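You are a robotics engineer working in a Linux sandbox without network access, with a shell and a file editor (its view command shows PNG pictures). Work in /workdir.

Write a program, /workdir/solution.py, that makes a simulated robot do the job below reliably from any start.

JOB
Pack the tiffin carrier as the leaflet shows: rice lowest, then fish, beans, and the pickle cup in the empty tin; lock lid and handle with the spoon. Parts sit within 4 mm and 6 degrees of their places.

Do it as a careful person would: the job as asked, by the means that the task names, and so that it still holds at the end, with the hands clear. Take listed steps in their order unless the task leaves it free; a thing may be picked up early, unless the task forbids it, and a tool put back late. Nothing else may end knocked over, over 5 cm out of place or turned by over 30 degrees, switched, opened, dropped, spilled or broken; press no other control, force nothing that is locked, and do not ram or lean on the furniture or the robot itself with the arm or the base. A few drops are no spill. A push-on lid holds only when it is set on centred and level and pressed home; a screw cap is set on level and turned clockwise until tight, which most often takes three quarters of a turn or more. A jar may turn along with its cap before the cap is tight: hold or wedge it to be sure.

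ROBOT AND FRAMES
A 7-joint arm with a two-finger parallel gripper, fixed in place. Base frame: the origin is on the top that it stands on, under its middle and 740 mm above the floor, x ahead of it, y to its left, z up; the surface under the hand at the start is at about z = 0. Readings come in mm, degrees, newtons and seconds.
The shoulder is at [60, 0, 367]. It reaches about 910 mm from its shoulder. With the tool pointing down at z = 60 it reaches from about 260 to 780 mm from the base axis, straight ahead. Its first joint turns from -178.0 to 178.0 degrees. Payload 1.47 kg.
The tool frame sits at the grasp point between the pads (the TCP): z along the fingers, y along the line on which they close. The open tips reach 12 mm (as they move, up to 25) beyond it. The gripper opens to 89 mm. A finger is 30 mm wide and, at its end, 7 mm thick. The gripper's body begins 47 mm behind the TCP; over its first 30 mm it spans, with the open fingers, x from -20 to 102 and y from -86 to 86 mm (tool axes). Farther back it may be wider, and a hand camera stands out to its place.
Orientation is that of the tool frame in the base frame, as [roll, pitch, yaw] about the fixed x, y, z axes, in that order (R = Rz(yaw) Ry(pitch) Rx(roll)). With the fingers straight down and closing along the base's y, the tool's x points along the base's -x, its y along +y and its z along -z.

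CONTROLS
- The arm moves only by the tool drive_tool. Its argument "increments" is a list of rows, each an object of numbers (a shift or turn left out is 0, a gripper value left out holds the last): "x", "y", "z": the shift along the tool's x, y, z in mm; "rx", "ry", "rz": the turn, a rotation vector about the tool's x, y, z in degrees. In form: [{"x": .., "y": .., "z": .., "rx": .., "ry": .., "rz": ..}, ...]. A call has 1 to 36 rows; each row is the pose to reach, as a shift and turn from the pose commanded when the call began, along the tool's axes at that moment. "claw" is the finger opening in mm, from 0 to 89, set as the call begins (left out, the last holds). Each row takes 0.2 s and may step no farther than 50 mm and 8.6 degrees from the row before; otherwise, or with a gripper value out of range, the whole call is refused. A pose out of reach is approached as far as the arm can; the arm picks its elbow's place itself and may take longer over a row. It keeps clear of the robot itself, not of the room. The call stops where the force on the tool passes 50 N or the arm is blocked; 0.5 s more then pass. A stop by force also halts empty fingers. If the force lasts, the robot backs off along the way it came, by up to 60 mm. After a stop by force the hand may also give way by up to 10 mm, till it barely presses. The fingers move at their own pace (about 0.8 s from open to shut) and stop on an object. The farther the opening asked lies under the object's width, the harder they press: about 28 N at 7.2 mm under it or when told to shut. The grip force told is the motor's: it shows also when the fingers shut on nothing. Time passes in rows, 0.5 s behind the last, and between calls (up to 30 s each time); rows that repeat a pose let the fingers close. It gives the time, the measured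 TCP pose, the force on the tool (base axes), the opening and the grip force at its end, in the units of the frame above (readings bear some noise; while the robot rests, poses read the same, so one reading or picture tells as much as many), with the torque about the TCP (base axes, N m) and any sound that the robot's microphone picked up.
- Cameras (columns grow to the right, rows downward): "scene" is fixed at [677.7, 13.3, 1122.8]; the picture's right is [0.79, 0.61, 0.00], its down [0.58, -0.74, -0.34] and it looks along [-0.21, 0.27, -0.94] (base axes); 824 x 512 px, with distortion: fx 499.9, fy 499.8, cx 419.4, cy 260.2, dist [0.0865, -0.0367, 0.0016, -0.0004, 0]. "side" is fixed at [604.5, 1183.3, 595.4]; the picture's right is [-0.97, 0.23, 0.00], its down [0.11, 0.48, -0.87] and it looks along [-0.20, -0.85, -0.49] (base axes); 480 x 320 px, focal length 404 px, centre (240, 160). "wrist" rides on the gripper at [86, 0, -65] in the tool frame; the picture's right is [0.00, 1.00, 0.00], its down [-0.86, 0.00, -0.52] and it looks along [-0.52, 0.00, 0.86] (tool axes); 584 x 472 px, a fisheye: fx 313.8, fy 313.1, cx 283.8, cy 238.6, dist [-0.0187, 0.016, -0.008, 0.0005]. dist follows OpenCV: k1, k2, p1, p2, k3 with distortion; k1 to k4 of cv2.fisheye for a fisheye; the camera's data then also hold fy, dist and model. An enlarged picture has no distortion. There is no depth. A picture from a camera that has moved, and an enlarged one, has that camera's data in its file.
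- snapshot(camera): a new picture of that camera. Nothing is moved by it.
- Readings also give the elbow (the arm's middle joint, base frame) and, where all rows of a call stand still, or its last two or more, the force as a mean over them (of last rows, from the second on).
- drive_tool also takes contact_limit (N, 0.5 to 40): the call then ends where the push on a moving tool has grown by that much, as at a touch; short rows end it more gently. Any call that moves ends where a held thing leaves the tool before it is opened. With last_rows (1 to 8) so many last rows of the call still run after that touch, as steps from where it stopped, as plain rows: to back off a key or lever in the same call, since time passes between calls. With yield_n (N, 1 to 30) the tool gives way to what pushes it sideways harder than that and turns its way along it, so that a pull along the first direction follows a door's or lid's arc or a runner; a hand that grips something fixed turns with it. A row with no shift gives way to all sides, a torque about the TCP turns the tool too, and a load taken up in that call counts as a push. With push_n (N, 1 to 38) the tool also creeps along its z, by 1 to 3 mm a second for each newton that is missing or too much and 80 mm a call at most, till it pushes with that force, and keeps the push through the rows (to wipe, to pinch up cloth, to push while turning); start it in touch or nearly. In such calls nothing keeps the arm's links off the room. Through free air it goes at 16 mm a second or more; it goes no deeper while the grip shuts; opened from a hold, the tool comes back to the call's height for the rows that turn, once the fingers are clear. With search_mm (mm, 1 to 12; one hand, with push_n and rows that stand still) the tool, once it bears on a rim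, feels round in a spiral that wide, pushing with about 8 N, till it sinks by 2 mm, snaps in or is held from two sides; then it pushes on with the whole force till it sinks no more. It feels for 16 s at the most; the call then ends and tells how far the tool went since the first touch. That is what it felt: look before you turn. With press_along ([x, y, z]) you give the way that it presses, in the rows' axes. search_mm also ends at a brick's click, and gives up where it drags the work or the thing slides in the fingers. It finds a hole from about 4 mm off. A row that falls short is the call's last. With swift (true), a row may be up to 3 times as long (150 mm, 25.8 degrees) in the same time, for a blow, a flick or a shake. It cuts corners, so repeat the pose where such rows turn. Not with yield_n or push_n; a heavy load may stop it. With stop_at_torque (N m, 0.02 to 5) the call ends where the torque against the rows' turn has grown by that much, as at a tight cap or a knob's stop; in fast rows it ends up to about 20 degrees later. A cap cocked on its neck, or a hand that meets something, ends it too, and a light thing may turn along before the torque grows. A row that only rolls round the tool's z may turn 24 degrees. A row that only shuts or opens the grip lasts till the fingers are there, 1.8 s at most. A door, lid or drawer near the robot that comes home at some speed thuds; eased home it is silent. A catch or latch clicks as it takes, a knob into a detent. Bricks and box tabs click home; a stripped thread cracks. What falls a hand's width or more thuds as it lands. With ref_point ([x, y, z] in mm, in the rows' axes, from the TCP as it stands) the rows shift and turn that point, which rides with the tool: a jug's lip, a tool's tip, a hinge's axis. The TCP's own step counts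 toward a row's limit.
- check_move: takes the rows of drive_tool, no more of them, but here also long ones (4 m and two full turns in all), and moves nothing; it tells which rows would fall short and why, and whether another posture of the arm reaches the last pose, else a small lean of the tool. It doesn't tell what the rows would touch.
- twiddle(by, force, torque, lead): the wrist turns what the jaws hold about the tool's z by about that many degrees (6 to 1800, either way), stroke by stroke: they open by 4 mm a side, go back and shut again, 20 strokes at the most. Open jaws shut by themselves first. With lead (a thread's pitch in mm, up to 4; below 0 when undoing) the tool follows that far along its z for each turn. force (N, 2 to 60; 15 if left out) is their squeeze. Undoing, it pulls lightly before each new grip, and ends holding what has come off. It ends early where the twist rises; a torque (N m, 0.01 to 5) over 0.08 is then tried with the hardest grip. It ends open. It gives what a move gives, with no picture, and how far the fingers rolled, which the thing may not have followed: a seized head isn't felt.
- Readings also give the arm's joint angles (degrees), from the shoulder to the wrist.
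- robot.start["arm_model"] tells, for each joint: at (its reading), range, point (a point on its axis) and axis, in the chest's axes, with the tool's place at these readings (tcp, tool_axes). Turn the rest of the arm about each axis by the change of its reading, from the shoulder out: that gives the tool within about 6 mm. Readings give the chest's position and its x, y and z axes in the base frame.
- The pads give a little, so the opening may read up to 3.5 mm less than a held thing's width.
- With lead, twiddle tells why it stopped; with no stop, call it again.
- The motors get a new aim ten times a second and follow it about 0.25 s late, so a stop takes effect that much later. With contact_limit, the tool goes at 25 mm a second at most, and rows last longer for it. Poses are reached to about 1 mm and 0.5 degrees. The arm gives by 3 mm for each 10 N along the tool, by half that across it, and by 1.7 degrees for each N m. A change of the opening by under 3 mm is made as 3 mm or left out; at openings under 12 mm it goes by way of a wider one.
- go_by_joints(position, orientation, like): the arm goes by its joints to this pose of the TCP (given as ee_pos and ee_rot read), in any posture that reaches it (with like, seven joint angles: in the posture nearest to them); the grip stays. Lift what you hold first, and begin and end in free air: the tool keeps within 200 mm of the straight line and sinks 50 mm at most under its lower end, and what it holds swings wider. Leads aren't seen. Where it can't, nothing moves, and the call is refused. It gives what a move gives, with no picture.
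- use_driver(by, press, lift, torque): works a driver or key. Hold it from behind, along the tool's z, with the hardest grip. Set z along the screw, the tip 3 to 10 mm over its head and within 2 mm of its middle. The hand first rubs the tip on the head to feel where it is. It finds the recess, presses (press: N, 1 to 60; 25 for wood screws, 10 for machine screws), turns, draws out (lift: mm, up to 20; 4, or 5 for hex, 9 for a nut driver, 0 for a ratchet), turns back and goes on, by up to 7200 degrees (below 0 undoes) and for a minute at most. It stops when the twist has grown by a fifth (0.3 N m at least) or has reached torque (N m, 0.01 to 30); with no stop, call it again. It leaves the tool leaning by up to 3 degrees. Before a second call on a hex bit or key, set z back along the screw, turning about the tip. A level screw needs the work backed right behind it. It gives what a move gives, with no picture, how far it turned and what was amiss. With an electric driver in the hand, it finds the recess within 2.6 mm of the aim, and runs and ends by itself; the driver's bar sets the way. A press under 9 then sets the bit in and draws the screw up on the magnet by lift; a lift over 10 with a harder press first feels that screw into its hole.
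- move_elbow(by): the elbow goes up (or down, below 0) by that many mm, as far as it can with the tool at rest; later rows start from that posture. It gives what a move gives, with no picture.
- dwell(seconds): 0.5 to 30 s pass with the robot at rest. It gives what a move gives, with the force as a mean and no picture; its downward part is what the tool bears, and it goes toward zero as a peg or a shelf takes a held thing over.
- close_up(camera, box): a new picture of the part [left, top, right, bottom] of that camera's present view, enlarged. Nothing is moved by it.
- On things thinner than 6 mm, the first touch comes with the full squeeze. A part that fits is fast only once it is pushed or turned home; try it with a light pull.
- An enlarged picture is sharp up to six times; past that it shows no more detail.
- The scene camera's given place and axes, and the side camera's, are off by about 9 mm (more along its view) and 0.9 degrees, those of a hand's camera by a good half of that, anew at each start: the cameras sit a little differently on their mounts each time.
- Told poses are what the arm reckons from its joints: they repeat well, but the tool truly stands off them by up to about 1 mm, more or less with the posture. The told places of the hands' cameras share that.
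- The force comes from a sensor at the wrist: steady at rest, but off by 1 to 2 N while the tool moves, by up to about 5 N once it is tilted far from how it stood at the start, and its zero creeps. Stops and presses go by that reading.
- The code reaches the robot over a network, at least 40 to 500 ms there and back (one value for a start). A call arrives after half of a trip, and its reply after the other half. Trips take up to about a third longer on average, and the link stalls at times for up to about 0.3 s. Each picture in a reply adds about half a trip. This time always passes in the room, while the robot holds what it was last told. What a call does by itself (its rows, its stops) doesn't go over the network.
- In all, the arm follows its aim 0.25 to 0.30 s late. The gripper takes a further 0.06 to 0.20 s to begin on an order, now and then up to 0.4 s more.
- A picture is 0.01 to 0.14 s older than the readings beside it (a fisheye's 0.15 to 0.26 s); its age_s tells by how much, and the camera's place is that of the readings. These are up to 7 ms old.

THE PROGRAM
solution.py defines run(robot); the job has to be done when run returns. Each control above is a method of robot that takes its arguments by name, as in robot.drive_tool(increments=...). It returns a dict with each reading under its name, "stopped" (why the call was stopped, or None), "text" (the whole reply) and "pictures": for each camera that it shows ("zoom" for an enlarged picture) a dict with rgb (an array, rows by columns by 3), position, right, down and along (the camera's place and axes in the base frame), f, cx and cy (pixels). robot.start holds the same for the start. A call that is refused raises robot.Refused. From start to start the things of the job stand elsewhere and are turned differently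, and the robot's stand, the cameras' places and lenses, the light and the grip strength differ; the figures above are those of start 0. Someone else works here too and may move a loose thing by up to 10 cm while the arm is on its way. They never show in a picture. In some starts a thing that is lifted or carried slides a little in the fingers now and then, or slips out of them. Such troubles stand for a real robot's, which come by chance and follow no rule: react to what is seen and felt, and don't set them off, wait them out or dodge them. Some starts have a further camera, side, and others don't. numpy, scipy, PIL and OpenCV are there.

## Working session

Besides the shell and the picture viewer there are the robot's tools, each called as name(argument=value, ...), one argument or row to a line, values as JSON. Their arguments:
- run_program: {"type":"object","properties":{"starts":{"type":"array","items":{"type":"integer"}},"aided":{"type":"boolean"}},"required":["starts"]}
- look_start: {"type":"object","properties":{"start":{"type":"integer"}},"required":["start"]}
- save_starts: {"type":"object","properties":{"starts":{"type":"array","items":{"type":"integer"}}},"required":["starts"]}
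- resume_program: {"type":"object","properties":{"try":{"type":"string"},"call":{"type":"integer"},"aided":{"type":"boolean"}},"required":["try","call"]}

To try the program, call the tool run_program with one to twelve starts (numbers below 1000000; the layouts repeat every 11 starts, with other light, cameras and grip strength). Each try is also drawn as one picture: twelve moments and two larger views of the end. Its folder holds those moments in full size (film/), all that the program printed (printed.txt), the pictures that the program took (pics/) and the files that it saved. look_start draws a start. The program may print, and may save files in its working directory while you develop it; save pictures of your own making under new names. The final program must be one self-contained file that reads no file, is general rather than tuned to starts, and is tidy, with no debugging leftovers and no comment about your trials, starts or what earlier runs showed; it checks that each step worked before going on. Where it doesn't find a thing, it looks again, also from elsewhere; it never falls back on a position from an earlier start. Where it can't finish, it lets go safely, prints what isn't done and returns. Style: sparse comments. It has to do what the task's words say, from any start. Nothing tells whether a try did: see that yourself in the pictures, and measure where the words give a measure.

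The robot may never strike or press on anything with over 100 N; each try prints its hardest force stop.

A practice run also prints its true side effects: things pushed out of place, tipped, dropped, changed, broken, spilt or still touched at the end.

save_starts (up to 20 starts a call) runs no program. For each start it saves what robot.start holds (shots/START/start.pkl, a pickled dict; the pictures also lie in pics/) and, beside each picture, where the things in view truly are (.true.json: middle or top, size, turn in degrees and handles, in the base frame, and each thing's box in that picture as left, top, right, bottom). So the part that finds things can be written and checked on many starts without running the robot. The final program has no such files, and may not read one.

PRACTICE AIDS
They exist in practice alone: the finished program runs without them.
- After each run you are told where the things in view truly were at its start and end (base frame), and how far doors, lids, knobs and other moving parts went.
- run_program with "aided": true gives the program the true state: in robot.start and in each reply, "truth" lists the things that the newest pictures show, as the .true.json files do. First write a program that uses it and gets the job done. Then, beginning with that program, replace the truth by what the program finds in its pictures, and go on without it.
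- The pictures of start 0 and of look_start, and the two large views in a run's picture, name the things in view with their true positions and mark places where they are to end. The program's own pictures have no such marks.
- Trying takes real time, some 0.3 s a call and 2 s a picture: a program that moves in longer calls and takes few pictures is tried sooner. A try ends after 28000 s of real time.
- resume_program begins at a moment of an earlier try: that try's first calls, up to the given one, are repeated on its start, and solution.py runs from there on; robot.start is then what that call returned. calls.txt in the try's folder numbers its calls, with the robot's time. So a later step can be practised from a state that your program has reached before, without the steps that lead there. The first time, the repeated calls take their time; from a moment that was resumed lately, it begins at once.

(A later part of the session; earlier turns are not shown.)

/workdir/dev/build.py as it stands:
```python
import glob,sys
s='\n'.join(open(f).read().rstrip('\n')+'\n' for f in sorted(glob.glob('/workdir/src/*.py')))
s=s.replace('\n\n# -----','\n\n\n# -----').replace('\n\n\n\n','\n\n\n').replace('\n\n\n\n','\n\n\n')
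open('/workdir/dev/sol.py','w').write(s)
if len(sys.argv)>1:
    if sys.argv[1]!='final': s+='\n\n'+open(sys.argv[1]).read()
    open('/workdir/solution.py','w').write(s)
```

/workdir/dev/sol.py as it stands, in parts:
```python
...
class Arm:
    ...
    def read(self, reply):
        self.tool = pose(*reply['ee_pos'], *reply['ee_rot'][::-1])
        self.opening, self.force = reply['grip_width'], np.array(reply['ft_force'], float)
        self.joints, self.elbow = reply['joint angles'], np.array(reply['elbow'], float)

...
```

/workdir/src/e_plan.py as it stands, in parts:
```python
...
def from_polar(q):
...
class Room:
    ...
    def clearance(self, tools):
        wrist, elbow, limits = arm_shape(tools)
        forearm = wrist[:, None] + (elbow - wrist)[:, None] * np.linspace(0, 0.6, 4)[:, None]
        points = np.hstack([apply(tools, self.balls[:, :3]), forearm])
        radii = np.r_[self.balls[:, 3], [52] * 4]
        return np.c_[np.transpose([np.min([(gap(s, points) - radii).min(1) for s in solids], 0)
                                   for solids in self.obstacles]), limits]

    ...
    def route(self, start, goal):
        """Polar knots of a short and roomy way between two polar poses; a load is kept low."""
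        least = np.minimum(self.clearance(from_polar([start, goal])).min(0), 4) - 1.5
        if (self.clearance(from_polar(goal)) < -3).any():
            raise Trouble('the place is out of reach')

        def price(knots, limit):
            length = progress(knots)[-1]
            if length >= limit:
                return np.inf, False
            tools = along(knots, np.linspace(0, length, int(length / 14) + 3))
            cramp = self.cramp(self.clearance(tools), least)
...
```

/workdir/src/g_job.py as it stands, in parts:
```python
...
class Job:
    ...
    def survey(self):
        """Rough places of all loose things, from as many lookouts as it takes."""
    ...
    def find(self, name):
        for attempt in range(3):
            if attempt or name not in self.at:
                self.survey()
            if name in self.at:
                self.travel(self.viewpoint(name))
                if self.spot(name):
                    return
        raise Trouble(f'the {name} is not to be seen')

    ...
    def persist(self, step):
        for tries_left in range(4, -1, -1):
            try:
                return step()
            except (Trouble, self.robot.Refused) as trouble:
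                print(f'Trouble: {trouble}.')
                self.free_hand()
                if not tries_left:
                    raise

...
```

View /workdir/pics/o.png

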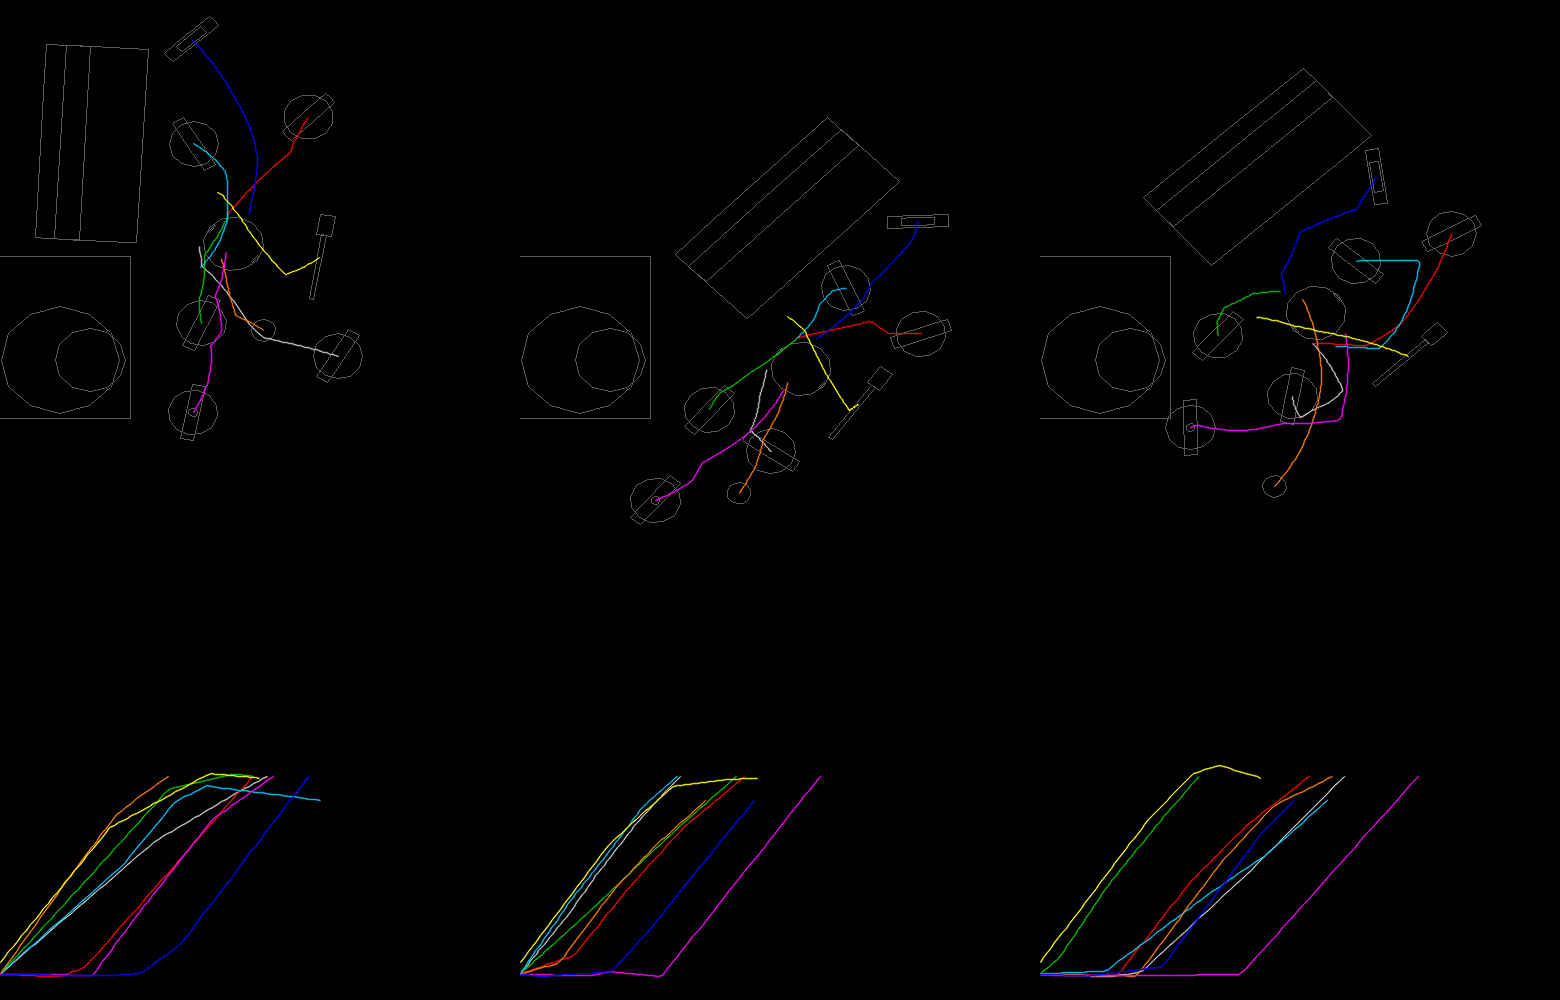

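```bash
cd /workdir; python3 - <<'EOF'
p='src/e_plan.py'; s=open(p).read()
s=s.replace("""        least = np.minimum(self.clearance(from_polar([start, goal])).min(0), 4) - 1.5
""","""        ends = self.clearance(from_polar([start, goal])).min(0)
        least = np.minimum(ends, np.minimum(0.6 * self.wish, 22)) - 2
""")
open(p,'w').write(s)
p='src/g_job.py'; s=open(p).read()
s=s.replace("""        for attempt in range(3):
            if attempt or name not in self.at:
                self.survey()""","""        for attempt in range(2):
            if attempt or name not in self.at:
                self.survey()""").replace("for tries_left in range(4, -1, -1):","for tries_left in range(2, -1, -1):")
open(p,'w').write(s)
EOF
python3 dev/build.py dev/dbg.py; python3 dev/t_route.py 0 1 2 3 4 5 6 7 8 9 10 | cut -c1-150
```

```text
0 rice 1.1s len 534 clear [119.  90.  38. 338. 103. 257.  51. 176. 437.  74. 187.  19. 258. 153. 142.] end [-50. -47. 267.]
0 fish 1.0s len 505 clear [170. 132.  32. 246.  79. 279. 424. 221. 105. 230.  16.  25. 223. 166.] end [-50.  47. 267.]
0 beans 1.0s len 506 clear [ 33. 155.  34. 232.  48.  85. 380. 161. 162.  19. 276.  46.  79.] end [-50.  47. 267.]
0 empty 1.2s len 668 clear [147. 185.  34. 237. 309. 130. 173.  54.  19. 193. 179. 143.] end [-20. -82. 237.]
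0 cup 0.7s len 337 clear [ 81.  94.  50. 144. 484.  90. 256.  19. 315. 100. 121.] end [  0. -40. 267.]
0 lid 1.3s len 540 clear [ 55. 162.  41. 452. 156. 213.  16. 245.  75. 144.] end [  0. -24. 267.]
0 handle 1.2s len 617 clear [187. 150.  53. 128.  36.  17.  24. 283. 235.] end [-17.  70. 267.]
0 spoon 1.1s len 542 clear [188.  14.  22. 190.  28. 106. 278. 261.] end [-96.  70. 265.]
1 rice 0.9s len 330 clear [ 94.  77.  43. 243.  36. 246.  38. 144. 422.  70. 172.  19. 306. 119. 123.] end [-50. -47. 267.]
1 fish 1.0s len 450 clear [161.  71.  39. 254.  23. 371. 432. 179.  37. 159.  19.  77. 193. 129.] end [-50.  47. 267.]
1 beans 1.1s len 468 clear [ 46. 177.  23. 227. 117. 110. 342. 178. 151.  19. 306.  62.  97.] end [-50.  47. 267.]
1 empty 0.8s len 314 clear [147. 150.  42. 375. 432. 106. 135.  44.  19. 263. 193. 129.] end [-50.  47. 267.]
1 cup 0.7s len 372 clear [104. 137.  35.  92. 427. 128. 231.  19. 318. 139. 162.] end [  0. -40. 237.]
1 lid 1.3s len 600 clear [ 61. 135.  27. 438. 132. 216.  16. 308.  83. 142.] end [  5. -61. 267.]
1 handle 1.0s len 469 clear [174. 149.  44. 122.  40.  16.  27. 244. 208.] end [-20.  70. 237.]
1 spoon 1.1s len 490 clear [190.  14.  21.  76.  28. 111. 281. 257.] end [-96.  70. 265.]
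2 rice 1.0s len 495 clear [ 70.  57.  46. 317.  99. 247. 156.  82. 367.  41. 136.  19. 273.  86. 123.] end [-50. -47. 267.]
2 fish 1.2s len 597 clear [176. 118.  32. 227.  34. 473. 380. 109.  95. 136.  19.  28. 226. 171.] end [-50. -47. 267.]
2 beans 1.1s len 521 clear [ 29. 193.  31. 215. 313. 174. 279. 194. 119.  19. 239.  39.  99.] end [-21.  82. 267.]
2 empty 1.1s len 516 clear [148. 156.  21. 420. 326.  48. 142. 123.  19. 148. 181. 145.] end [-20. -82. 237.]
2 cup 0.9s len 600 clear [ 54. 137.  50.  20. 394. 127. 219.  19. 311.  70. 104.] end [  0. -40. 267.]
2 lid 1.4s len 585 clear [ 38. 145.  40. 363. 136. 163.  19. 310.  50.  94.] end [-20. -35. 267.]
2 handle 1.2s len 621 clear [192. 173.  57. 154. 136.  14.  49. 290. 240.] end [-17.  70. 267.]
2 spoon 1.1s len 511 clear [187.  14.  29. 111.  28.  99. 276. 260.] end [-96.  70. 265.]
3 rice 1.1s len 607 clear [121.  44.  40. 277.  99. 167. 111. 115. 343.  27. 281.  15. 286. 167. 126.] end [-50. -47. 267.]
3 fish 1.1s len 491 clear [160. 125.  38. 240.  67. 346. 330.  93. 107. 195.  19.  16. 191. 126.] end [-50. -47. 267.]
3 beans 0.8s len 327 clear [ 23. 244.  24. 161. 257.  97. 316. 242. 108.  19. 262.  31. 119.] end [-21.  82. 267.]
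3 empty 1.1s len 536 clear [165.  52.  29. 326. 331.  80.  49. 131.  19. 103. 212. 182.] end [-20. -82. 237.]
3 cup 0.8s len 555 clear [123. 135.  34. 138. 327. 122. 243.  19. 292. 169. 163.] end [  0.  40. 267.]
3 lid 1.5s len 749 clear [ 26.  82.  34. 337.  67. 287.  16. 209.  38. 250.] end [ 14. -73. 267.]
3 handle 1.0s len 438 clear [151. 271.  42. 269.  21.  19.  77. 182. 132.] end [-20.  70. 237.]
3 spoon 1.0s len 448 clear [112.  14.  25. 206.  28.  45. 233. 202.] end [-96.  70. 265.]
4 rice 1.0s len 429 clear [  8.  87.  41. 387. 103. 266.  93. 173. 278.  72. 186.  19. 223.  24. 127.] end [ 50. -47. 267.]
4 beans 0.9s len 382 clear [113. 206.  30. 228. 108. 116. 215. 212.  95.  19. 214. 152. 163.] end [ 20.  82. 237.]
4 empty 0.9s len 391 clear [201. 242.  43. 203. 341.  52. 234.  54.  19.  27. 307. 283.] end [  20. -117.  237.]
4 cup 0.8s len 478 clear [128.  58.  31. 270. 158.  68. 153.  19. 199. 177. 247.] end [ 20. -70. 237.]
4 lid 1.4s len 581 clear [ 39. 234.  34. 228. 237. 116.  19. 128.  50. 212.] end [-14.  73. 267.]
4 handle 1.0s len 402 clear [202.  73.  51.  58. 282.  19.  84. 303. 249.] end [ 20.  35. 267.]
4 spoon 1.4s len 817 clear [185.  14.  41. 165.  28.  56. 276. 276.] end [-96. -70. 265.]
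5 rice 0.8s len 357 clear [126.  60.  40. 236.  68. 293.  86. 179. 411.  44. 303.  19. 289. 180. 134.] end [ 50.  47. 267.]
5 fish 1.0s len 488 clear [163.  35.  34. 216.  82. 320. 355.  82.  16. 278.  19.  91. 197. 134.] end [ 50.  47. 267.]
5 beans 1.3s len 733 clear [ 44.  28.  42. 279.  86.  78. 377.  22. 196.  15. 249.  59. 190.] end [ 20.  82. 237.]
5 empty 1.1s len 530 clear [168. 204.  27. 318. 361. 154. 195.  83.  19. 160. 219. 190.] end [ 20.  82. 237.]
5 cup 0.8s len 577 clear [126. 105.  33. 194. 397.  87. 280.  19. 256. 176. 168.] end [ -0. -40. 267.]
5 lid 1.6s len 745 clear [ 35. 154.  32. 410. 144. 224.  17. 287.  48. 109.] end [ 54. -70. 267.]
5 handle 1.1s len 668 clear [136.  49.  55.  32. 252.  16.  42. 155. 107.] end [ 17.  38. 267.]
5 spoon 0.9s len 421 clear [120.  14.  35. 234.  28. 114. 236. 205.] end [ 96. -70. 265.]
6 rice 1.0s len 483 clear [ 97.  55.  27. 218.  86. 232. 134. 164. 337.  46. 213.  19. 283. 132. 130.] end [-50.  47. 267.]
6 fish 1.1s len 545 clear [173. 119.  39. 253.  27. 498. 412. 107.  79. 213.  19.  59. 216. 158.] end [-50.  47. 267.]
6 beans 0.9s len 426 clear [ 43. 158.  22. 232. 215.  87. 337. 161.  90.  19. 280.  56. 121.] end [-50.  47. 267.]
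6 empty 0.8s len 369 clear [170. 200.  41. 498. 412.  81. 171. 132.  19. 157. 216. 158.] end [-50.  47. 267.]
6 cup 0.8s len 593 clear [110.  87.  27.  96. 398.  83. 261.  16. 289. 149. 197.] end [  0. -40. 237.]
6 lid 1.4s len 681 clear [ 31.  91.  26. 383.  90. 200.  18. 210.  39. 244.] end [ 18. -38. 267.]
6 handle 1.0s len 456 clear [170. 204.  53. 172. 189.  17.  22. 233. 186.] end [-17.  70. 267.]
6 spoon 1.0s len 468 clear [202.  14.  17. 130.  28.  79. 307. 282.] end [-96.  70. 265.]
7 rice 1.1s len 575 clear [ 83.  29.  51. 244.  41. 260. 133. 128. 449.  23. 111.  19. 253. 108. 107.] end [ 50.  47. 267.]
7 fish 1.0s len 437 clear [156. 133.  26. 225.  63. 447. 370. 215.  92. 111.  19.  98. 184. 116.] end [ 50.  47. 267.]
7 beans 1.0s len 434 clear [ 14.  71.  27. 219. 222. 126. 341.  76. 114.  19. 261.  27. 109.] end [ 21. -82. 267.]
7 empty 1.1s len 560 clear [134. 163.  34. 394. 321. 167. 138.  75.  19. 217. 152. 106.] end [ 20.  82. 237.]
7 cup 0.8s len 611 clear [ 53.  41.  42.  50. 454.  24. 180.  16. 351.  67. 110.] end [ -0.  40. 237.]
7 lid 1.4s len 651 clear [ 49.  46.  23. 447.  34. 173.  17. 269.  66. 176.] end [-18.  38. 267.]
7 handle 1.0s len 510 clear [145. 221.  55. 197.  46.  18.  24. 172. 112.] end [ 20. -38. 267.]
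7 spoon 1.0s len 466 clear [177.  14.  10.  36.  28. 152. 258. 236.] end [ 96. -70. 265.]
8 rice 1.0s len 469 clear [136. 120.  23. 174.  42. 219. 105.  96. 345. 105. 110.  19. 248. 182. 181.] end [-50.  47. 267.]
8 fish 1.0s len 475 clear [183.  66.  40. 229.  27. 444. 438.  80.  65. 110.  19.  61. 251. 200.] end [-50.  47. 267.]
8 beans 1.0s len 433 clear [ 79. 199.  36. 231. 221. 149. 349. 188. 110.  19. 248. 107. 140.] end [-50.  47. 267.]
8 empty 0.8s len 334 clear [196. 207.  57. 525. 494.  99. 208.  73.  19. 104. 291. 245.] end [-20.  82. 267.]
8 cup 0.9s len 578 clear [105. 152.  34.  37. 364. 139. 187.  15. 264. 144. 219.] end [  0. -40. 237.]
8 lid 1.5s len 693 clear [ 63. 159.  24. 346. 149. 190.  18. 233.  86. 228.] end [ 20. -35. 267.]
8 handle 1.1s len 511 clear [114. 208.  31. 192. 163.  19.  18. 128. 117.] end [-14. -70. 237.]
9 rice 1.0s len 447 clear [ 79.  63.  24. 225.  30. 202.  96. 115. 348.  53. 181.  19. 302. 100. 120.] end [-50.  47. 267.]
9 fish 1.0s len 441 clear [162. 107.  45. 232.  13. 495. 484.  61.  65. 181.  19.  81. 197. 133.] end [-50.  47. 267.]
9 beans 0.9s len 403 clear [ 43. 119.  43. 216. 227. 196. 409. 120. 100.  19. 321.  55. 141.] end [-20. -82. 237.]
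9 empty 0.8s len 349 clear [175. 153.  64. 521. 528.  97. 129. 109.  19. 163. 243. 218.] end [-20. 117. 237.]
9 cup 0.9s len 572 clear [102.  80.  52.  71. 408.  61. 265.  19. 260. 140. 150.] end [  0. -40. 267.]
9 lid 1.3s len 559 clear [ 79.  83.  33. 388.  69. 227.  15. 320. 108. 158.] end [ 18. -71. 237.]
9 handle 1.0s len 448 clear [160. 168.  50. 129. 179.  19.  42. 197. 141.] end [-20.  38. 267.]
9 spoon 1.0s len 460 clear [191.  14.  20.  97.  28. 120. 284. 260.] end [-96.  70. 265.]
10 rice 1.0s len 463 clear [159. 117.  20. 298. 105. 262.  47. 183. 465. 102. 152.  19. 231. 193. 129.] end [ 50. -47. 267.]
10 fish 1.0s len 469 clear [161.  61.  39. 222.  49. 340. 309.  77.  30. 152.  19.  83. 193. 129.] end [ 50. -47. 267.]
10 beans 0.8s len 302 clear [ 24. 198.  30. 199. 206.  74. 419. 196.  48.  19. 339.  35.  89.] end [-20. -82. 237.]
10 empty 1.0s len 415 clear [161. 131.  21. 350. 309. 131. 115.  47.  19. 221. 193. 129.] end [ 50. -47. 267.]
10 cup 0.9s len 585 clear [125. 156.  31. 206. 416. 141. 133.  19. 203. 141. 113.] end [ -0. -40. 237.]
10 lid 1.2s len 482 clear [ 40. 216.  32. 433. 215. 144.  19. 338.  53.  76.] end [ 20. -35. 267.]
10 handle 1.2s len 666 clear [203.  26.  40.  18. 173.  16.  59. 305. 266.] end [ 20.  67. 237.]
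10 spoon 0.9s len 418 clear [127.  14.  27. 120.  28. 122. 138.  94.] end [ 96. -70. 265.]
```

run_program(
  starts=[0,1,2,3],
  aided=true,
)

```text
start 0: the program ran to its end; ended at 674 s after 327 calls; force stops 0; side effects: none; picture: runs/013_start0/film.png
truly, at the start (base frame, mm): carrier frame middle [347.0, 258.0, 106.0], turned -38.0 degrees; rice tin middle [556.0, 8.0, 23.0], turned 59.0 degrees; chilli fish tin middle [497.0, 540.0, 23.0], turned -136.0 degrees; bean tin middle [283.0, 82.0, 23.0], turned 65.0 degrees; empty tin middle [268.0, 480.0, 23.0], turned -59.0 degrees; pickle cup middle [407.0, 66.0, 15.0], turned -23.0 degrees; carrier lid middle [266.0, -117.0, 13.0], turned 79.0 degrees; carrying handle middle [263.0, 713.0, 30.0], turned 42.0 degrees; locking spoon middle [519.0, 228.0, 19.0], turned 80.0 degrees; spoon rest middle [517.0, 216.0, 10.0], turned 80.0 degrees
truly, at the end (base frame, mm): carrier frame middle [347.0, 258.0, 106.0], turned -37.0 degrees; rice tin middle [348.0, 258.0, 27.0], turned -38.0 degrees; chilli fish tin middle [348.0, 258.0, 67.0], turned 142.0 degrees; bean tin middle [347.0, 257.0, 107.0], turned -38.0 degrees; empty tin middle [346.0, 258.0, 147.0], turned 142.0 degrees; pickle cup middle [346.0, 258.0, 144.0], turned -31.0 degrees; carrier lid middle [347.0, 257.0, 177.0], turned 142.0 degrees; carrying handle middle [347.0, 258.0, 207.0], turned -38.0 degrees; locking spoon middle [484.0, 176.0, 6.0], turned 59.0 degrees; spoon rest middle [517.0, 216.0, 10.0], turned 79.0 degrees
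 [-1.3 -0.9  0.3] q [ 73. -10. -24. 142. -23.  48. 102.]
[284 580] measure frame v88 0.70 [347.1 258.1   0.4 142.8] ([347.0, 258.0], 0.0, -37.0, 0)
[285 580] seat v89 [ 0.   0.3  0.1 -0.   0.1 -0.3]
[287 589]    move_elbow [ 138.  -15. -121.  127.    1.   40.  -72.]
[288 589] search v90 fisheye spoon 0.94
[289 589] measure spoon v91 0.96 [519.5 227.1  14.   79.8] ([519.0, 228.0], 15.0, 80.0, 0)
[289 589] take spoon polar [ 32.5 561.1  34.5  47.3  15.    0. ]
[292 600]    move_elbow [ 175.  -70. -118.   85.  -68.   81.   -9.]
[293 600] measure spoon v92 0.94 [519.7 226.7  13.9  79.7] ([519.0, 228.0], 15.0, 80.0, 0)
[300 611] grasp spoon v93 d=4.2 off [-2.2  0.6  3.2  0.1 -0.7  0. ] at [519.  222.9  32.   79.4   0.8   0.3] ([519.0, 227.0], 35.0, 79.0, 0) F [-0.6 -0.7 -1. ] w 29.6
[301 616]   ! drive_tool stopped in row 7: the held thing left the tool; the commanded pose is now the measured one [] [508.4, 237.6, 117.3] F [-0.5, -0.6, -0.3] w 23.6 q [ 159.  -61. -113.  100.  -59.   79.   15.]
Trouble: the arm was stopped.
[303 622]    move_elbow [ 62. -24. -30. 132. -17.  50.  13.]
[305 627]    move_elbow [ 72.  -8. -61. 144.  11.  37. -82.]
[306 627] search v94 fisheye spoon 0.77
[307 627] measure spoon v95 0.89 [485.3 177.    2.4  58.9] ([484.0, 176.0], -5.0, 59.0, 4)
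[307 627] take spoon polar [ 27.5 523.8  22.9  31.4  15.    0. ]
[310 639]    move_elbow [ 41.  44. -12.  98.   2.  52. -29.]
[311 639] measure spoon v96 0.61 [482.3 173.2  -0.4  59.4] ([484.0, 176.0], -5.0, 59.0, 4)
[315 647]   ! drive_tool stopped in row 13: the force on the tool changed by as much as was asked; the commanded pose now lies on the row's line, as far along as the tool got [] [522.2, 239.7, 26.5] F [-0.8, -0.9, 0.5] w 49.6 q [ 40.  48. -11. 100.   2.  46. -29.]
Trouble: the fingers met something at the spoon.
[318 654] search v97 fisheye spoon 0.76
[319 654] measure spoon v98 0.80 [484.2 174.5   8.1  59.2] ([484.0, 176.0], -5.0, 59.0, 4)
[319 654] take spoon polar [ 27.4 521.6  28.6  31.8  15.    0. ]
[322 663] measure spoon v99 0.57 [481.8 170.4   1.5  59.3] ([484.0, 176.0], -5.0, 59.0, 4)
[326 671]   ! drive_tool stopped in row 13: the force on the tool changed by as much as was asked; the commanded pose now lies on the row's line, as far along as the tool got [] [521.4, 237.3, 26.9] F [-1.0, -1.0, 0.3] w 49.6 q [ 38.  48.  -9. 100.  -0.  46. -28.]
Trouble: the fingers met something at the spoon.
Not done (the fingers met something at the spoon): spoon
[327 674] real time 661

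start 1: the program ran to its end; ended at 786 s after 383 calls; force stops 0; side effects: none; picture: runs/013_start1/film.png
truly, at the start (base frame, mm): carrier frame middle [442.0, -19.0, 106.0], turned -41.0 degrees; rice tin middle [382.0, -203.0, 23.0], turned 146.0 degrees; chilli fish tin middle [682.0, 58.0, 23.0], turned 20.0 degrees; bean tin middle [259.0, -111.0, 23.0], turned 49.0 degrees; empty tin middle [532.0, 160.0, 23.0], turned -66.0 degrees; pickle cup middle [318.0, -296.0, 15.0], turned -68.0 degrees; carrier lid middle [151.0, -312.0, 13.0], turned -131.0 degrees; carrying handle middle [676.0, 308.0, 30.0], turned -178.0 degrees; locking spoon middle [557.0, -99.0, 19.0], turned 53.0 degrees; spoon rest middle [549.0, -109.0, 10.0], turned 53.0 degrees
truly, at the end (base frame, mm): carrier frame middle [442.0, -19.0, 106.0], turned -41.0 degrees; rice tin middle [442.0, -19.0, 27.0], turned 139.0 degrees; chilli fish tin middle [442.0, -19.0, 67.0], turned -42.0 degrees; bean tin middle [443.0, -19.0, 107.0], turned -41.0 degrees; empty tin middle [442.0, -19.0, 147.0], turned -41.0 degrees; pickle cup middle [441.0, -19.0, 144.0], turned -47.0 degrees; carrier lid middle [443.0, -19.0, 177.0], turned -41.0 degrees; carrying handle middle [443.0, -19.0, 207.0], turned 139.0 degrees; locking spoon middle [557.0, -96.0, 19.0], turned 52.0 degrees; spoon rest middle [549.0, -109.0, 10.0], turned 53.0 degrees; leaflet middle [414.0, 316.0, 133.0], turned 45.0 degrees
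F [ 0.6  0.5 -0.4] w 29.5
[326 652] measure frame v99 0.65 [441.5 -19.3  -0.4 138.7] ([442.0, -19.0], 0.0, -41.0, 0)
[327 652]   x check_grasp the spoon is not seen in the fingers
Trouble: the spoon is not seen in the fingers.
[329 661] grasp spoon v101 d=2.8 off [-0.9 -0.2  1.6  0.1  0.9 -0.4] at [555.5 -99.2  32.9  52.4  -1.    0.2] ([557.0, -98.0], 32.0, 52.0, 1) F [ 0.7  0.3 -0.3] w 29.5
[333 670] let go spoon [-138.4  -15.6   13.8  -85.9   -0.1   -0. ] F [0.6 0.4 0.4] q [ 12.  48. -13.  98.  -4.  44. -48.]
[337 679] search v102 fisheye spoon 0.92
[338 679] measure spoon v103 0.93 [556.  -98.3  14.6  52.4] ([557.0, -97.0], 15.0, 52.0, 0)
[338 679] take spoon polar [ -4.  543.7  35.2  56.4  15.    0. ]
[341 689] measure spoon v104 0.88 [556.1 -97.8  14.6  52.4] ([557.0, -97.0], 15.0, 52.0, 0)
[348 701] grasp spoon v105 d=1.9 off [-0.7 -0.1  1.1 -0.1 -0.3 -0.5] at [555.6 -98.7  33.   52.6   0.1   0. ] ([557.0, -97.0], 34.0, 53.0, 0) F [ 1.   0.7 -0.2] w 29.5
[350 709] measure frame v106 0.66 [441.4 -18.9  -0.7 138.7] ([442.0, -19.0], 0.0, -41.0, 0)
[351 709]   x check_grasp the spoon is not seen in the fingers
Trouble: the spoon is not seen in the fingers.
[353 718] grasp spoon v108 d=11.9 off [-1.4 -0.1  0.9 -0.2  3.9 -0.6] at [557.5 -97.   30.4  52.4  -4.5  -0.4] ([558.0, -96.0], 24.0, 52.0, 5) F [ 0.8  0.7 -0.2] w 29.5
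[357 726] let go spoon [-137.7  -16.5   14.3  -86.7   -0.    -0.3] F [1.2 0.7 0. ] q [ 14.  50. -15.  95.  -4.  48. -46.]
[361 735] search v109 fisheye spoon 0.92
[362 735] measure spoon v110 0.93 [556.3 -97.3  14.8  52.1] ([557.0, -96.0], 15.0, 52.0, 0)
[362 735] take spoon polar [ -3.9 544.3  35.3  56.   15.    0. ]
[365 745] measure spoon v111 0.89 [556.1 -97.   14.5  52.1] ([557.0, -96.0], 15.0, 52.0, 0)
[372 757] grasp spoon v112 d=1.1 off [-0.7  0.   0.8  0.1 -0.1 -0. ] at [555.9 -97.8  33.8  52.3   0.1   0. ] ([557.0, -97.0], 35.0, 52.0, 0) F [ 1.   0.6 -0.5] w 29.5
[374 765] measure frame v113 0.64 [441.4 -19.2  -0.6 138.8] ([442.0, -19.0], 0.0, -41.0, 0)
[375 765]   x check_grasp the spoon is not seen in the fingers
Trouble: the spoon is not seen in the fingers.
[377 774] grasp spoon v115 d=2.2 off [-0.7 -0.   0.6  0.2  0.7  0. ] at [556.9 -97.1  34.2  51.9  -0.5  -0.1] ([558.0, -96.0], 34.0, 52.0, 1) F [ 1.   0.6 -0.7] w 29.5
[381 782] let go spoon [-137.6  -17.1   14.   -86.9   -0.     0.3] F [ 0.9  0.4 -0.4] q [ 11.  49. -13.  98.  -3.  45. -48.]
Not done (the spoon is not seen in the fingers): spoon
[383 786] real time 717

start 2: the program ran to its end; ended at 722 s after 367 calls; force stops 0; side effects: none; picture: runs/013_start2/film.png
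truly, at the start (base frame, mm): carrier frame middle [423.0, 133.0, 106.0], turned -64.0 degrees; rice tin middle [403.0, -111.0, 23.0], turned 32.0 degrees; chilli fish tin middle [750.0, 219.0, 23.0], turned 69.0 degrees; bean tin middle [240.0, 75.0, 23.0], turned 47.0 degrees; empty tin middle [586.0, 258.0, 23.0], turned -128.0 degrees; pickle cup middle [295.0, -322.0, 15.0], turned -143.0 degrees; carrier lid middle [227.0, -198.0, 13.0], turned 15.0 degrees; carrying handle middle [661.0, 400.0, 30.0], turned 55.0 degrees; locking spoon middle [558.0, -8.0, 19.0], turned 38.0 degrees; spoon rest middle [548.0, -16.0, 10.0], turned 38.0 degrees; leaflet middle [377.0, 462.0, 133.0], turned 51.0 degrees
truly, at the end (base frame, mm): carrier frame middle [423.0, 133.0, 106.0], turned -64.0 degrees; rice tin middle [423.0, 134.0, 27.0], turned -64.0 degrees; chilli fish tin middle [424.0, 135.0, 67.0], turned -64.0 degrees; bean tin middle [424.0, 134.0, 107.0], turned -63.0 degrees; empty tin middle [423.0, 134.0, 147.0], turned 116.0 degrees; pickle cup middle [425.0, 132.0, 144.0], turned -116.0 degrees; carrier lid middle [424.0, 134.0, 177.0], turned 116.0 degrees; carrying handle middle [423.0, 135.0, 207.0], turned -63.0 degrees; locking spoon middle [429.0, 119.0, 190.0], turned -64.0 degrees; leaflet middle [377.0, 462.0, 133.0], turned 51.0 degrees; spoon rest middle [548.0, -16.0, 10.0], turned 38.0 degrees
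00] seat v93 [-1.4  0.3  0.1  0.  -0.1  1.3]
[298 608]    move_elbow [ 103.  -14. -114.  130.    1.   40.  -72.]
[299 608] search v94 fisheye spoon 0.93
[300 608] measure spoon v95 0.94 [558.3  -8.9  14.2  38.4] ([558.0, -8.0], 15.0, 38.0, 0)
[300 608] take spoon polar [  3.9 559.2  34.7  34.5  15.    0. ]
[303 618]    move_elbow [ 174.  -50. -163.   87.  -24.   60.  -17.]
[304 618] measure spoon v96 0.95 [558.3  -9.5  14.1  38.4] ([558.0, -8.0], 15.0, 38.0, 0)
[311 630] grasp spoon v97 d=0.8 off [ 0.1  0.3  0.6  0.  -0.1 -0.2] at [557.9  -9.6  33.5  38.6   0.    0.1] ([558.0, -8.0], 35.0, 39.0, 0) F [-0.2 -0.3 -0.3] w 29.5
[313 639] measure frame v98 0.56 [424.  133.6  -0.3 116.2] ([423.0, 133.0], 0.0, -64.0, 0)
[314 639] grasp spoon v99 d=1.0 off [-0.8 -0.   0.4  0.3  0.2 -0.2] at [445.4 251.9 265.1 -63.8  -0.1   0.1] ([446.0, 250.0], 265.0, -64.0, 0) F [-0.2 -0.3 -0.5] w 29.5
[319 649] grasp spoon v100 d=1.1 off [-1.1  0.2  1.1  0.4  0.3 -0.3] at [498.5 -17.8 187.5 -63.5  -0.    0.4] ([499.0, -20.0], 187.0, -64.0, 1) F [-0.2 -0.3 -0.6] w 29.5
[323 653] grasp spoon v101 d=0.5 off [-1.6  0.1  1.   0.4  0.4 -0.4] at [498.9 -18.2 188.  -63.6  -0.2   0.5] ([500.0, -20.0], 187.0, -64.0, 1) F [-0.2 -0.5 -0.2] w 29.5
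[330 662] window v102 [423.  133.1  -0.3 116.2] polar [-10.7 481.4 207.8 -53.2  15.4  -0.7]
[335 668] grasp spoon v103 d=2.8 off [-1.4 -0.   0.7  0.5  1.4 -0.3] at [491.5  -5.4 186.3 -64.1  -0.9   0.3] ([492.0, -7.0], 185.0, -64.0, 1) F [ 0.1 -0.2 -0.2] w 29.5
[339 672] grasp spoon v104 d=1.1 off [-1.1 -0.1  0.8  0.3  1.7 -0.4] at [491.7  -4.3 185.6 -64.1  -0.3  -0.1] ([492.0, -6.0], 185.0, -64.0, 1) F [-0.2 -0.1 -0.3] w 29.5
[343 676] grasp spoon v105 d=0.8 off [-1.2 -0.   0.6  0.3  2.  -0.3] at [492.4  -5.  187.  -64.1  -0.7  -0.1] ([493.0, -6.0], 186.0, -64.0, 1) F [-0.2 -0.2 -0.1] w 29.5
[352 696] grasp spoon v106 d=2.1 off [-1.4 -0.1  0.6  0.3  2.7 -0.3] at [443.7  90.4 186.  -63.6  -0.7  -0.4] ([444.0, 89.0], 185.0, -64.0, 1) F [ 0.  -0.1  0. ] w 29.5
[356 700] grasp spoon v107 d=0.7 off [-1.3 -0.1  0.6  0.3  3.  -0.3] at [444.9  90.1 187.3 -64.1  -0.2   0.1] ([446.0, 89.0], 187.0, -64.0, 0) F [-0.2 -0.1 -0.2] w 29.5
[362 712] let go spoon [ -14.4    0.9  186.9 -179.9    0.2   -0.1] F [0.2 0.  0. ] q [ 126.   -8. -126.  133.   13.   52.   56.]
[366 722] measure frame v108 0.75 [423.7 133.7   0.1 116.3] ([423.0, 133.0], 0.0, -64.0, 0)
[367 722] seat v109 [ 0.4 -1.2 -0.   0.   0.2  0. ]
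The carrier is packed and locked.
[367 722] real time 704

start 3: the program ran to its end; ended at 747 s after 350 calls; force stops 0; side effects: none; picture: runs/013_start3/film.png
truly, at the start (base frame, mm): carrier frame middle [432.0, 105.0, 106.0], turned 41.0 degrees; rice tin middle [385.0, -80.0, 23.0], turned -101.0 degrees; chilli fish tin middle [703.0, 281.0, 23.0], turned -151.0 degrees; bean tin middle [236.0, 54.0, 23.0], turned 48.0 degrees; empty tin middle [512.0, 220.0, 23.0], turned -40.0 degrees; pickle cup middle [349.0, -281.0, 15.0], turned 140.0 degrees; carrier lid middle [181.0, -150.0, 13.0], turned 91.0 degrees; carrying handle middle [553.0, 407.0, 30.0], turned -81.0 degrees; locking spoon middle [617.0, 8.0, 19.0], turned 43.0 degrees; leaflet middle [315.0, 430.0, 133.0], turned 42.0 degrees
truly, at the end (base frame, mm): carrier frame middle [432.0, 105.0, 106.0], turned 40.0 degrees; rice tin middle [431.0, 104.0, 27.0], turned 40.0 degrees; chilli fish tin middle [432.0, 104.0, 67.0], turned -140.0 degrees; bean tin middle [432.0, 104.0, 107.0], turned 40.0 degrees; empty tin middle [433.0, 105.0, 147.0], turned 41.0 degrees; pickle cup middle [434.0, 105.0, 144.0], turned 180.0 degrees; carrier lid middle [433.0, 105.0, 177.0], turned -140.0 degrees; carrying handle middle [431.0, 102.0, 207.0], turned -140.0 degrees; locking spoon middle [623.0, 13.0, 23.0], turned 48.0 degrees; spoon rest middle [596.0, -23.0, 10.0], turned 55.0 degrees
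indow v84 [432.9 104.6  -0.3  40.5] polar [ 25.4 621.  213.3  20.5   9.   -0.7]
[291 623] grasp spoon v85 d=23.0 off [-3.8  0.3  3.8  0.6  1.1  0.6] at [554.3 200.  180.5  45.3  -7.   -0.1] ([557.0, 203.0], 170.0, 45.0, 8) F [-0.3 -0.6 -0.9] w 29.6
[295 629] grasp spoon v86 d=1.5 off [-3.8  0.4  3.9  0.5  1.5  0.8] at [550.  204.3 186.4  40.2  -0.4  -0.1] ([554.0, 208.0], 187.0, 40.0, 1) F [-0.5 -0.6 -0.6] w 29.6
[299 634] grasp spoon v87 d=17.2 off [-2.7  1.   6.4  0.2 -5.   2.6] at [547.9 204.2 192.6  38.6   6.1  -0.5] ([554.0, 208.0], 187.0, 40.0, 1) F [-0.4 -0.7 -0.6] w 29.6
[303 642]   ! drive_tool stopped in row 9: the force on the tool changed by as much as was asked; the commanded pose now lies on the row's line, as far along as the tool got [] [604.0, 252.2, 214.6] F [0.0, -0.5, -0.6] w 29.6 q [ 16.  40.  13.  78. -11.  73. -12.]
[306 651] measure frame v88 0.62 [433.1 103.9  -0.2  39.9] ([432.0, 105.0], 0.0, 40.0, 0)
[307 651] grasp spoon v89 d=19.8 off [-2.4  0.2  2.9  0.3  2.6  0.7] at [388.3 -31.8 287.6  42.1  -7.6   0.7] ([390.0, -30.0], 276.0, 42.0, 8) F [ 0.1 -0.5 -0.6] w 29.6
[312 664] grasp spoon v90 d=17.3 off [-1.3  1.1  5.6 -0.1 -4.1  2.5] at [561.7 213.3 192.8  38.    6.4  -1. ] ([566.0, 216.0], 186.0, 40.0, 1) F [-0.3 -0.5 -0.7] w 29.6
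[316 669]   x check_grasp the spoon is not seen in the fingers
Trouble: the spoon is not seen in the fingers.
[317 675]   ** MOVED spoon rest ([608.0, -1.0], 0.0, 43.0, 0) -> ([596.0, -23.0], 0.0, 55.0, 0)
[318 675] grasp spoon v92 d=21.8 off [-6.5 -0.2  3.8  0.3  4.2  0.6] at [617.3   6.8  24.7  45.   -8.7   1. ] ([621.0, 11.0], 13.0, 45.0, 9) F [ 0.  -0.5 -0.6] w 29.6
[322 684] let go spoon [  79.1 -192.2   13.2    3.5   -0.3   -0.2] F [-0.1 -0.7 -0.9] q [  5.  68.   8.  59. -20.  71. -25.]
[326 693] search v93 fisheye spoon 0.77
[327 693] measure spoon v94 0.70 [616.8   8.   10.   42.3] ([621.0, 13.0], -4.0, 42.0, 14)
[327 693] take spoon polar [  5.5 615.9  30.5  36.8  15.    0. ]
[330 702] measure spoon v95 0.56 [615.5   7.4  15.2  41.7] ([621.0, 13.0], -4.0, 42.0, 14)
Trouble: the fingers missed the spoon.
[339 722] search v96 fisheye spoon 0.85
[340 722] measure spoon v97 0.70 [617.9   7.5  10.   45.6] ([622.0, 13.0], -4.0, 46.0, 14)
[340 722] take spoon polar [  5.8 614.2  30.5  39.8  15.    0. ]
[343 732] measure spoon v98 0.57 [617.    7.5  14.1  44.9] ([622.0, 13.0], -4.0, 46.0, 14)
Trouble: the fingers missed the spoon.
Not done (the fingers missed the spoon): spoon
[350 747] real time 682
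```

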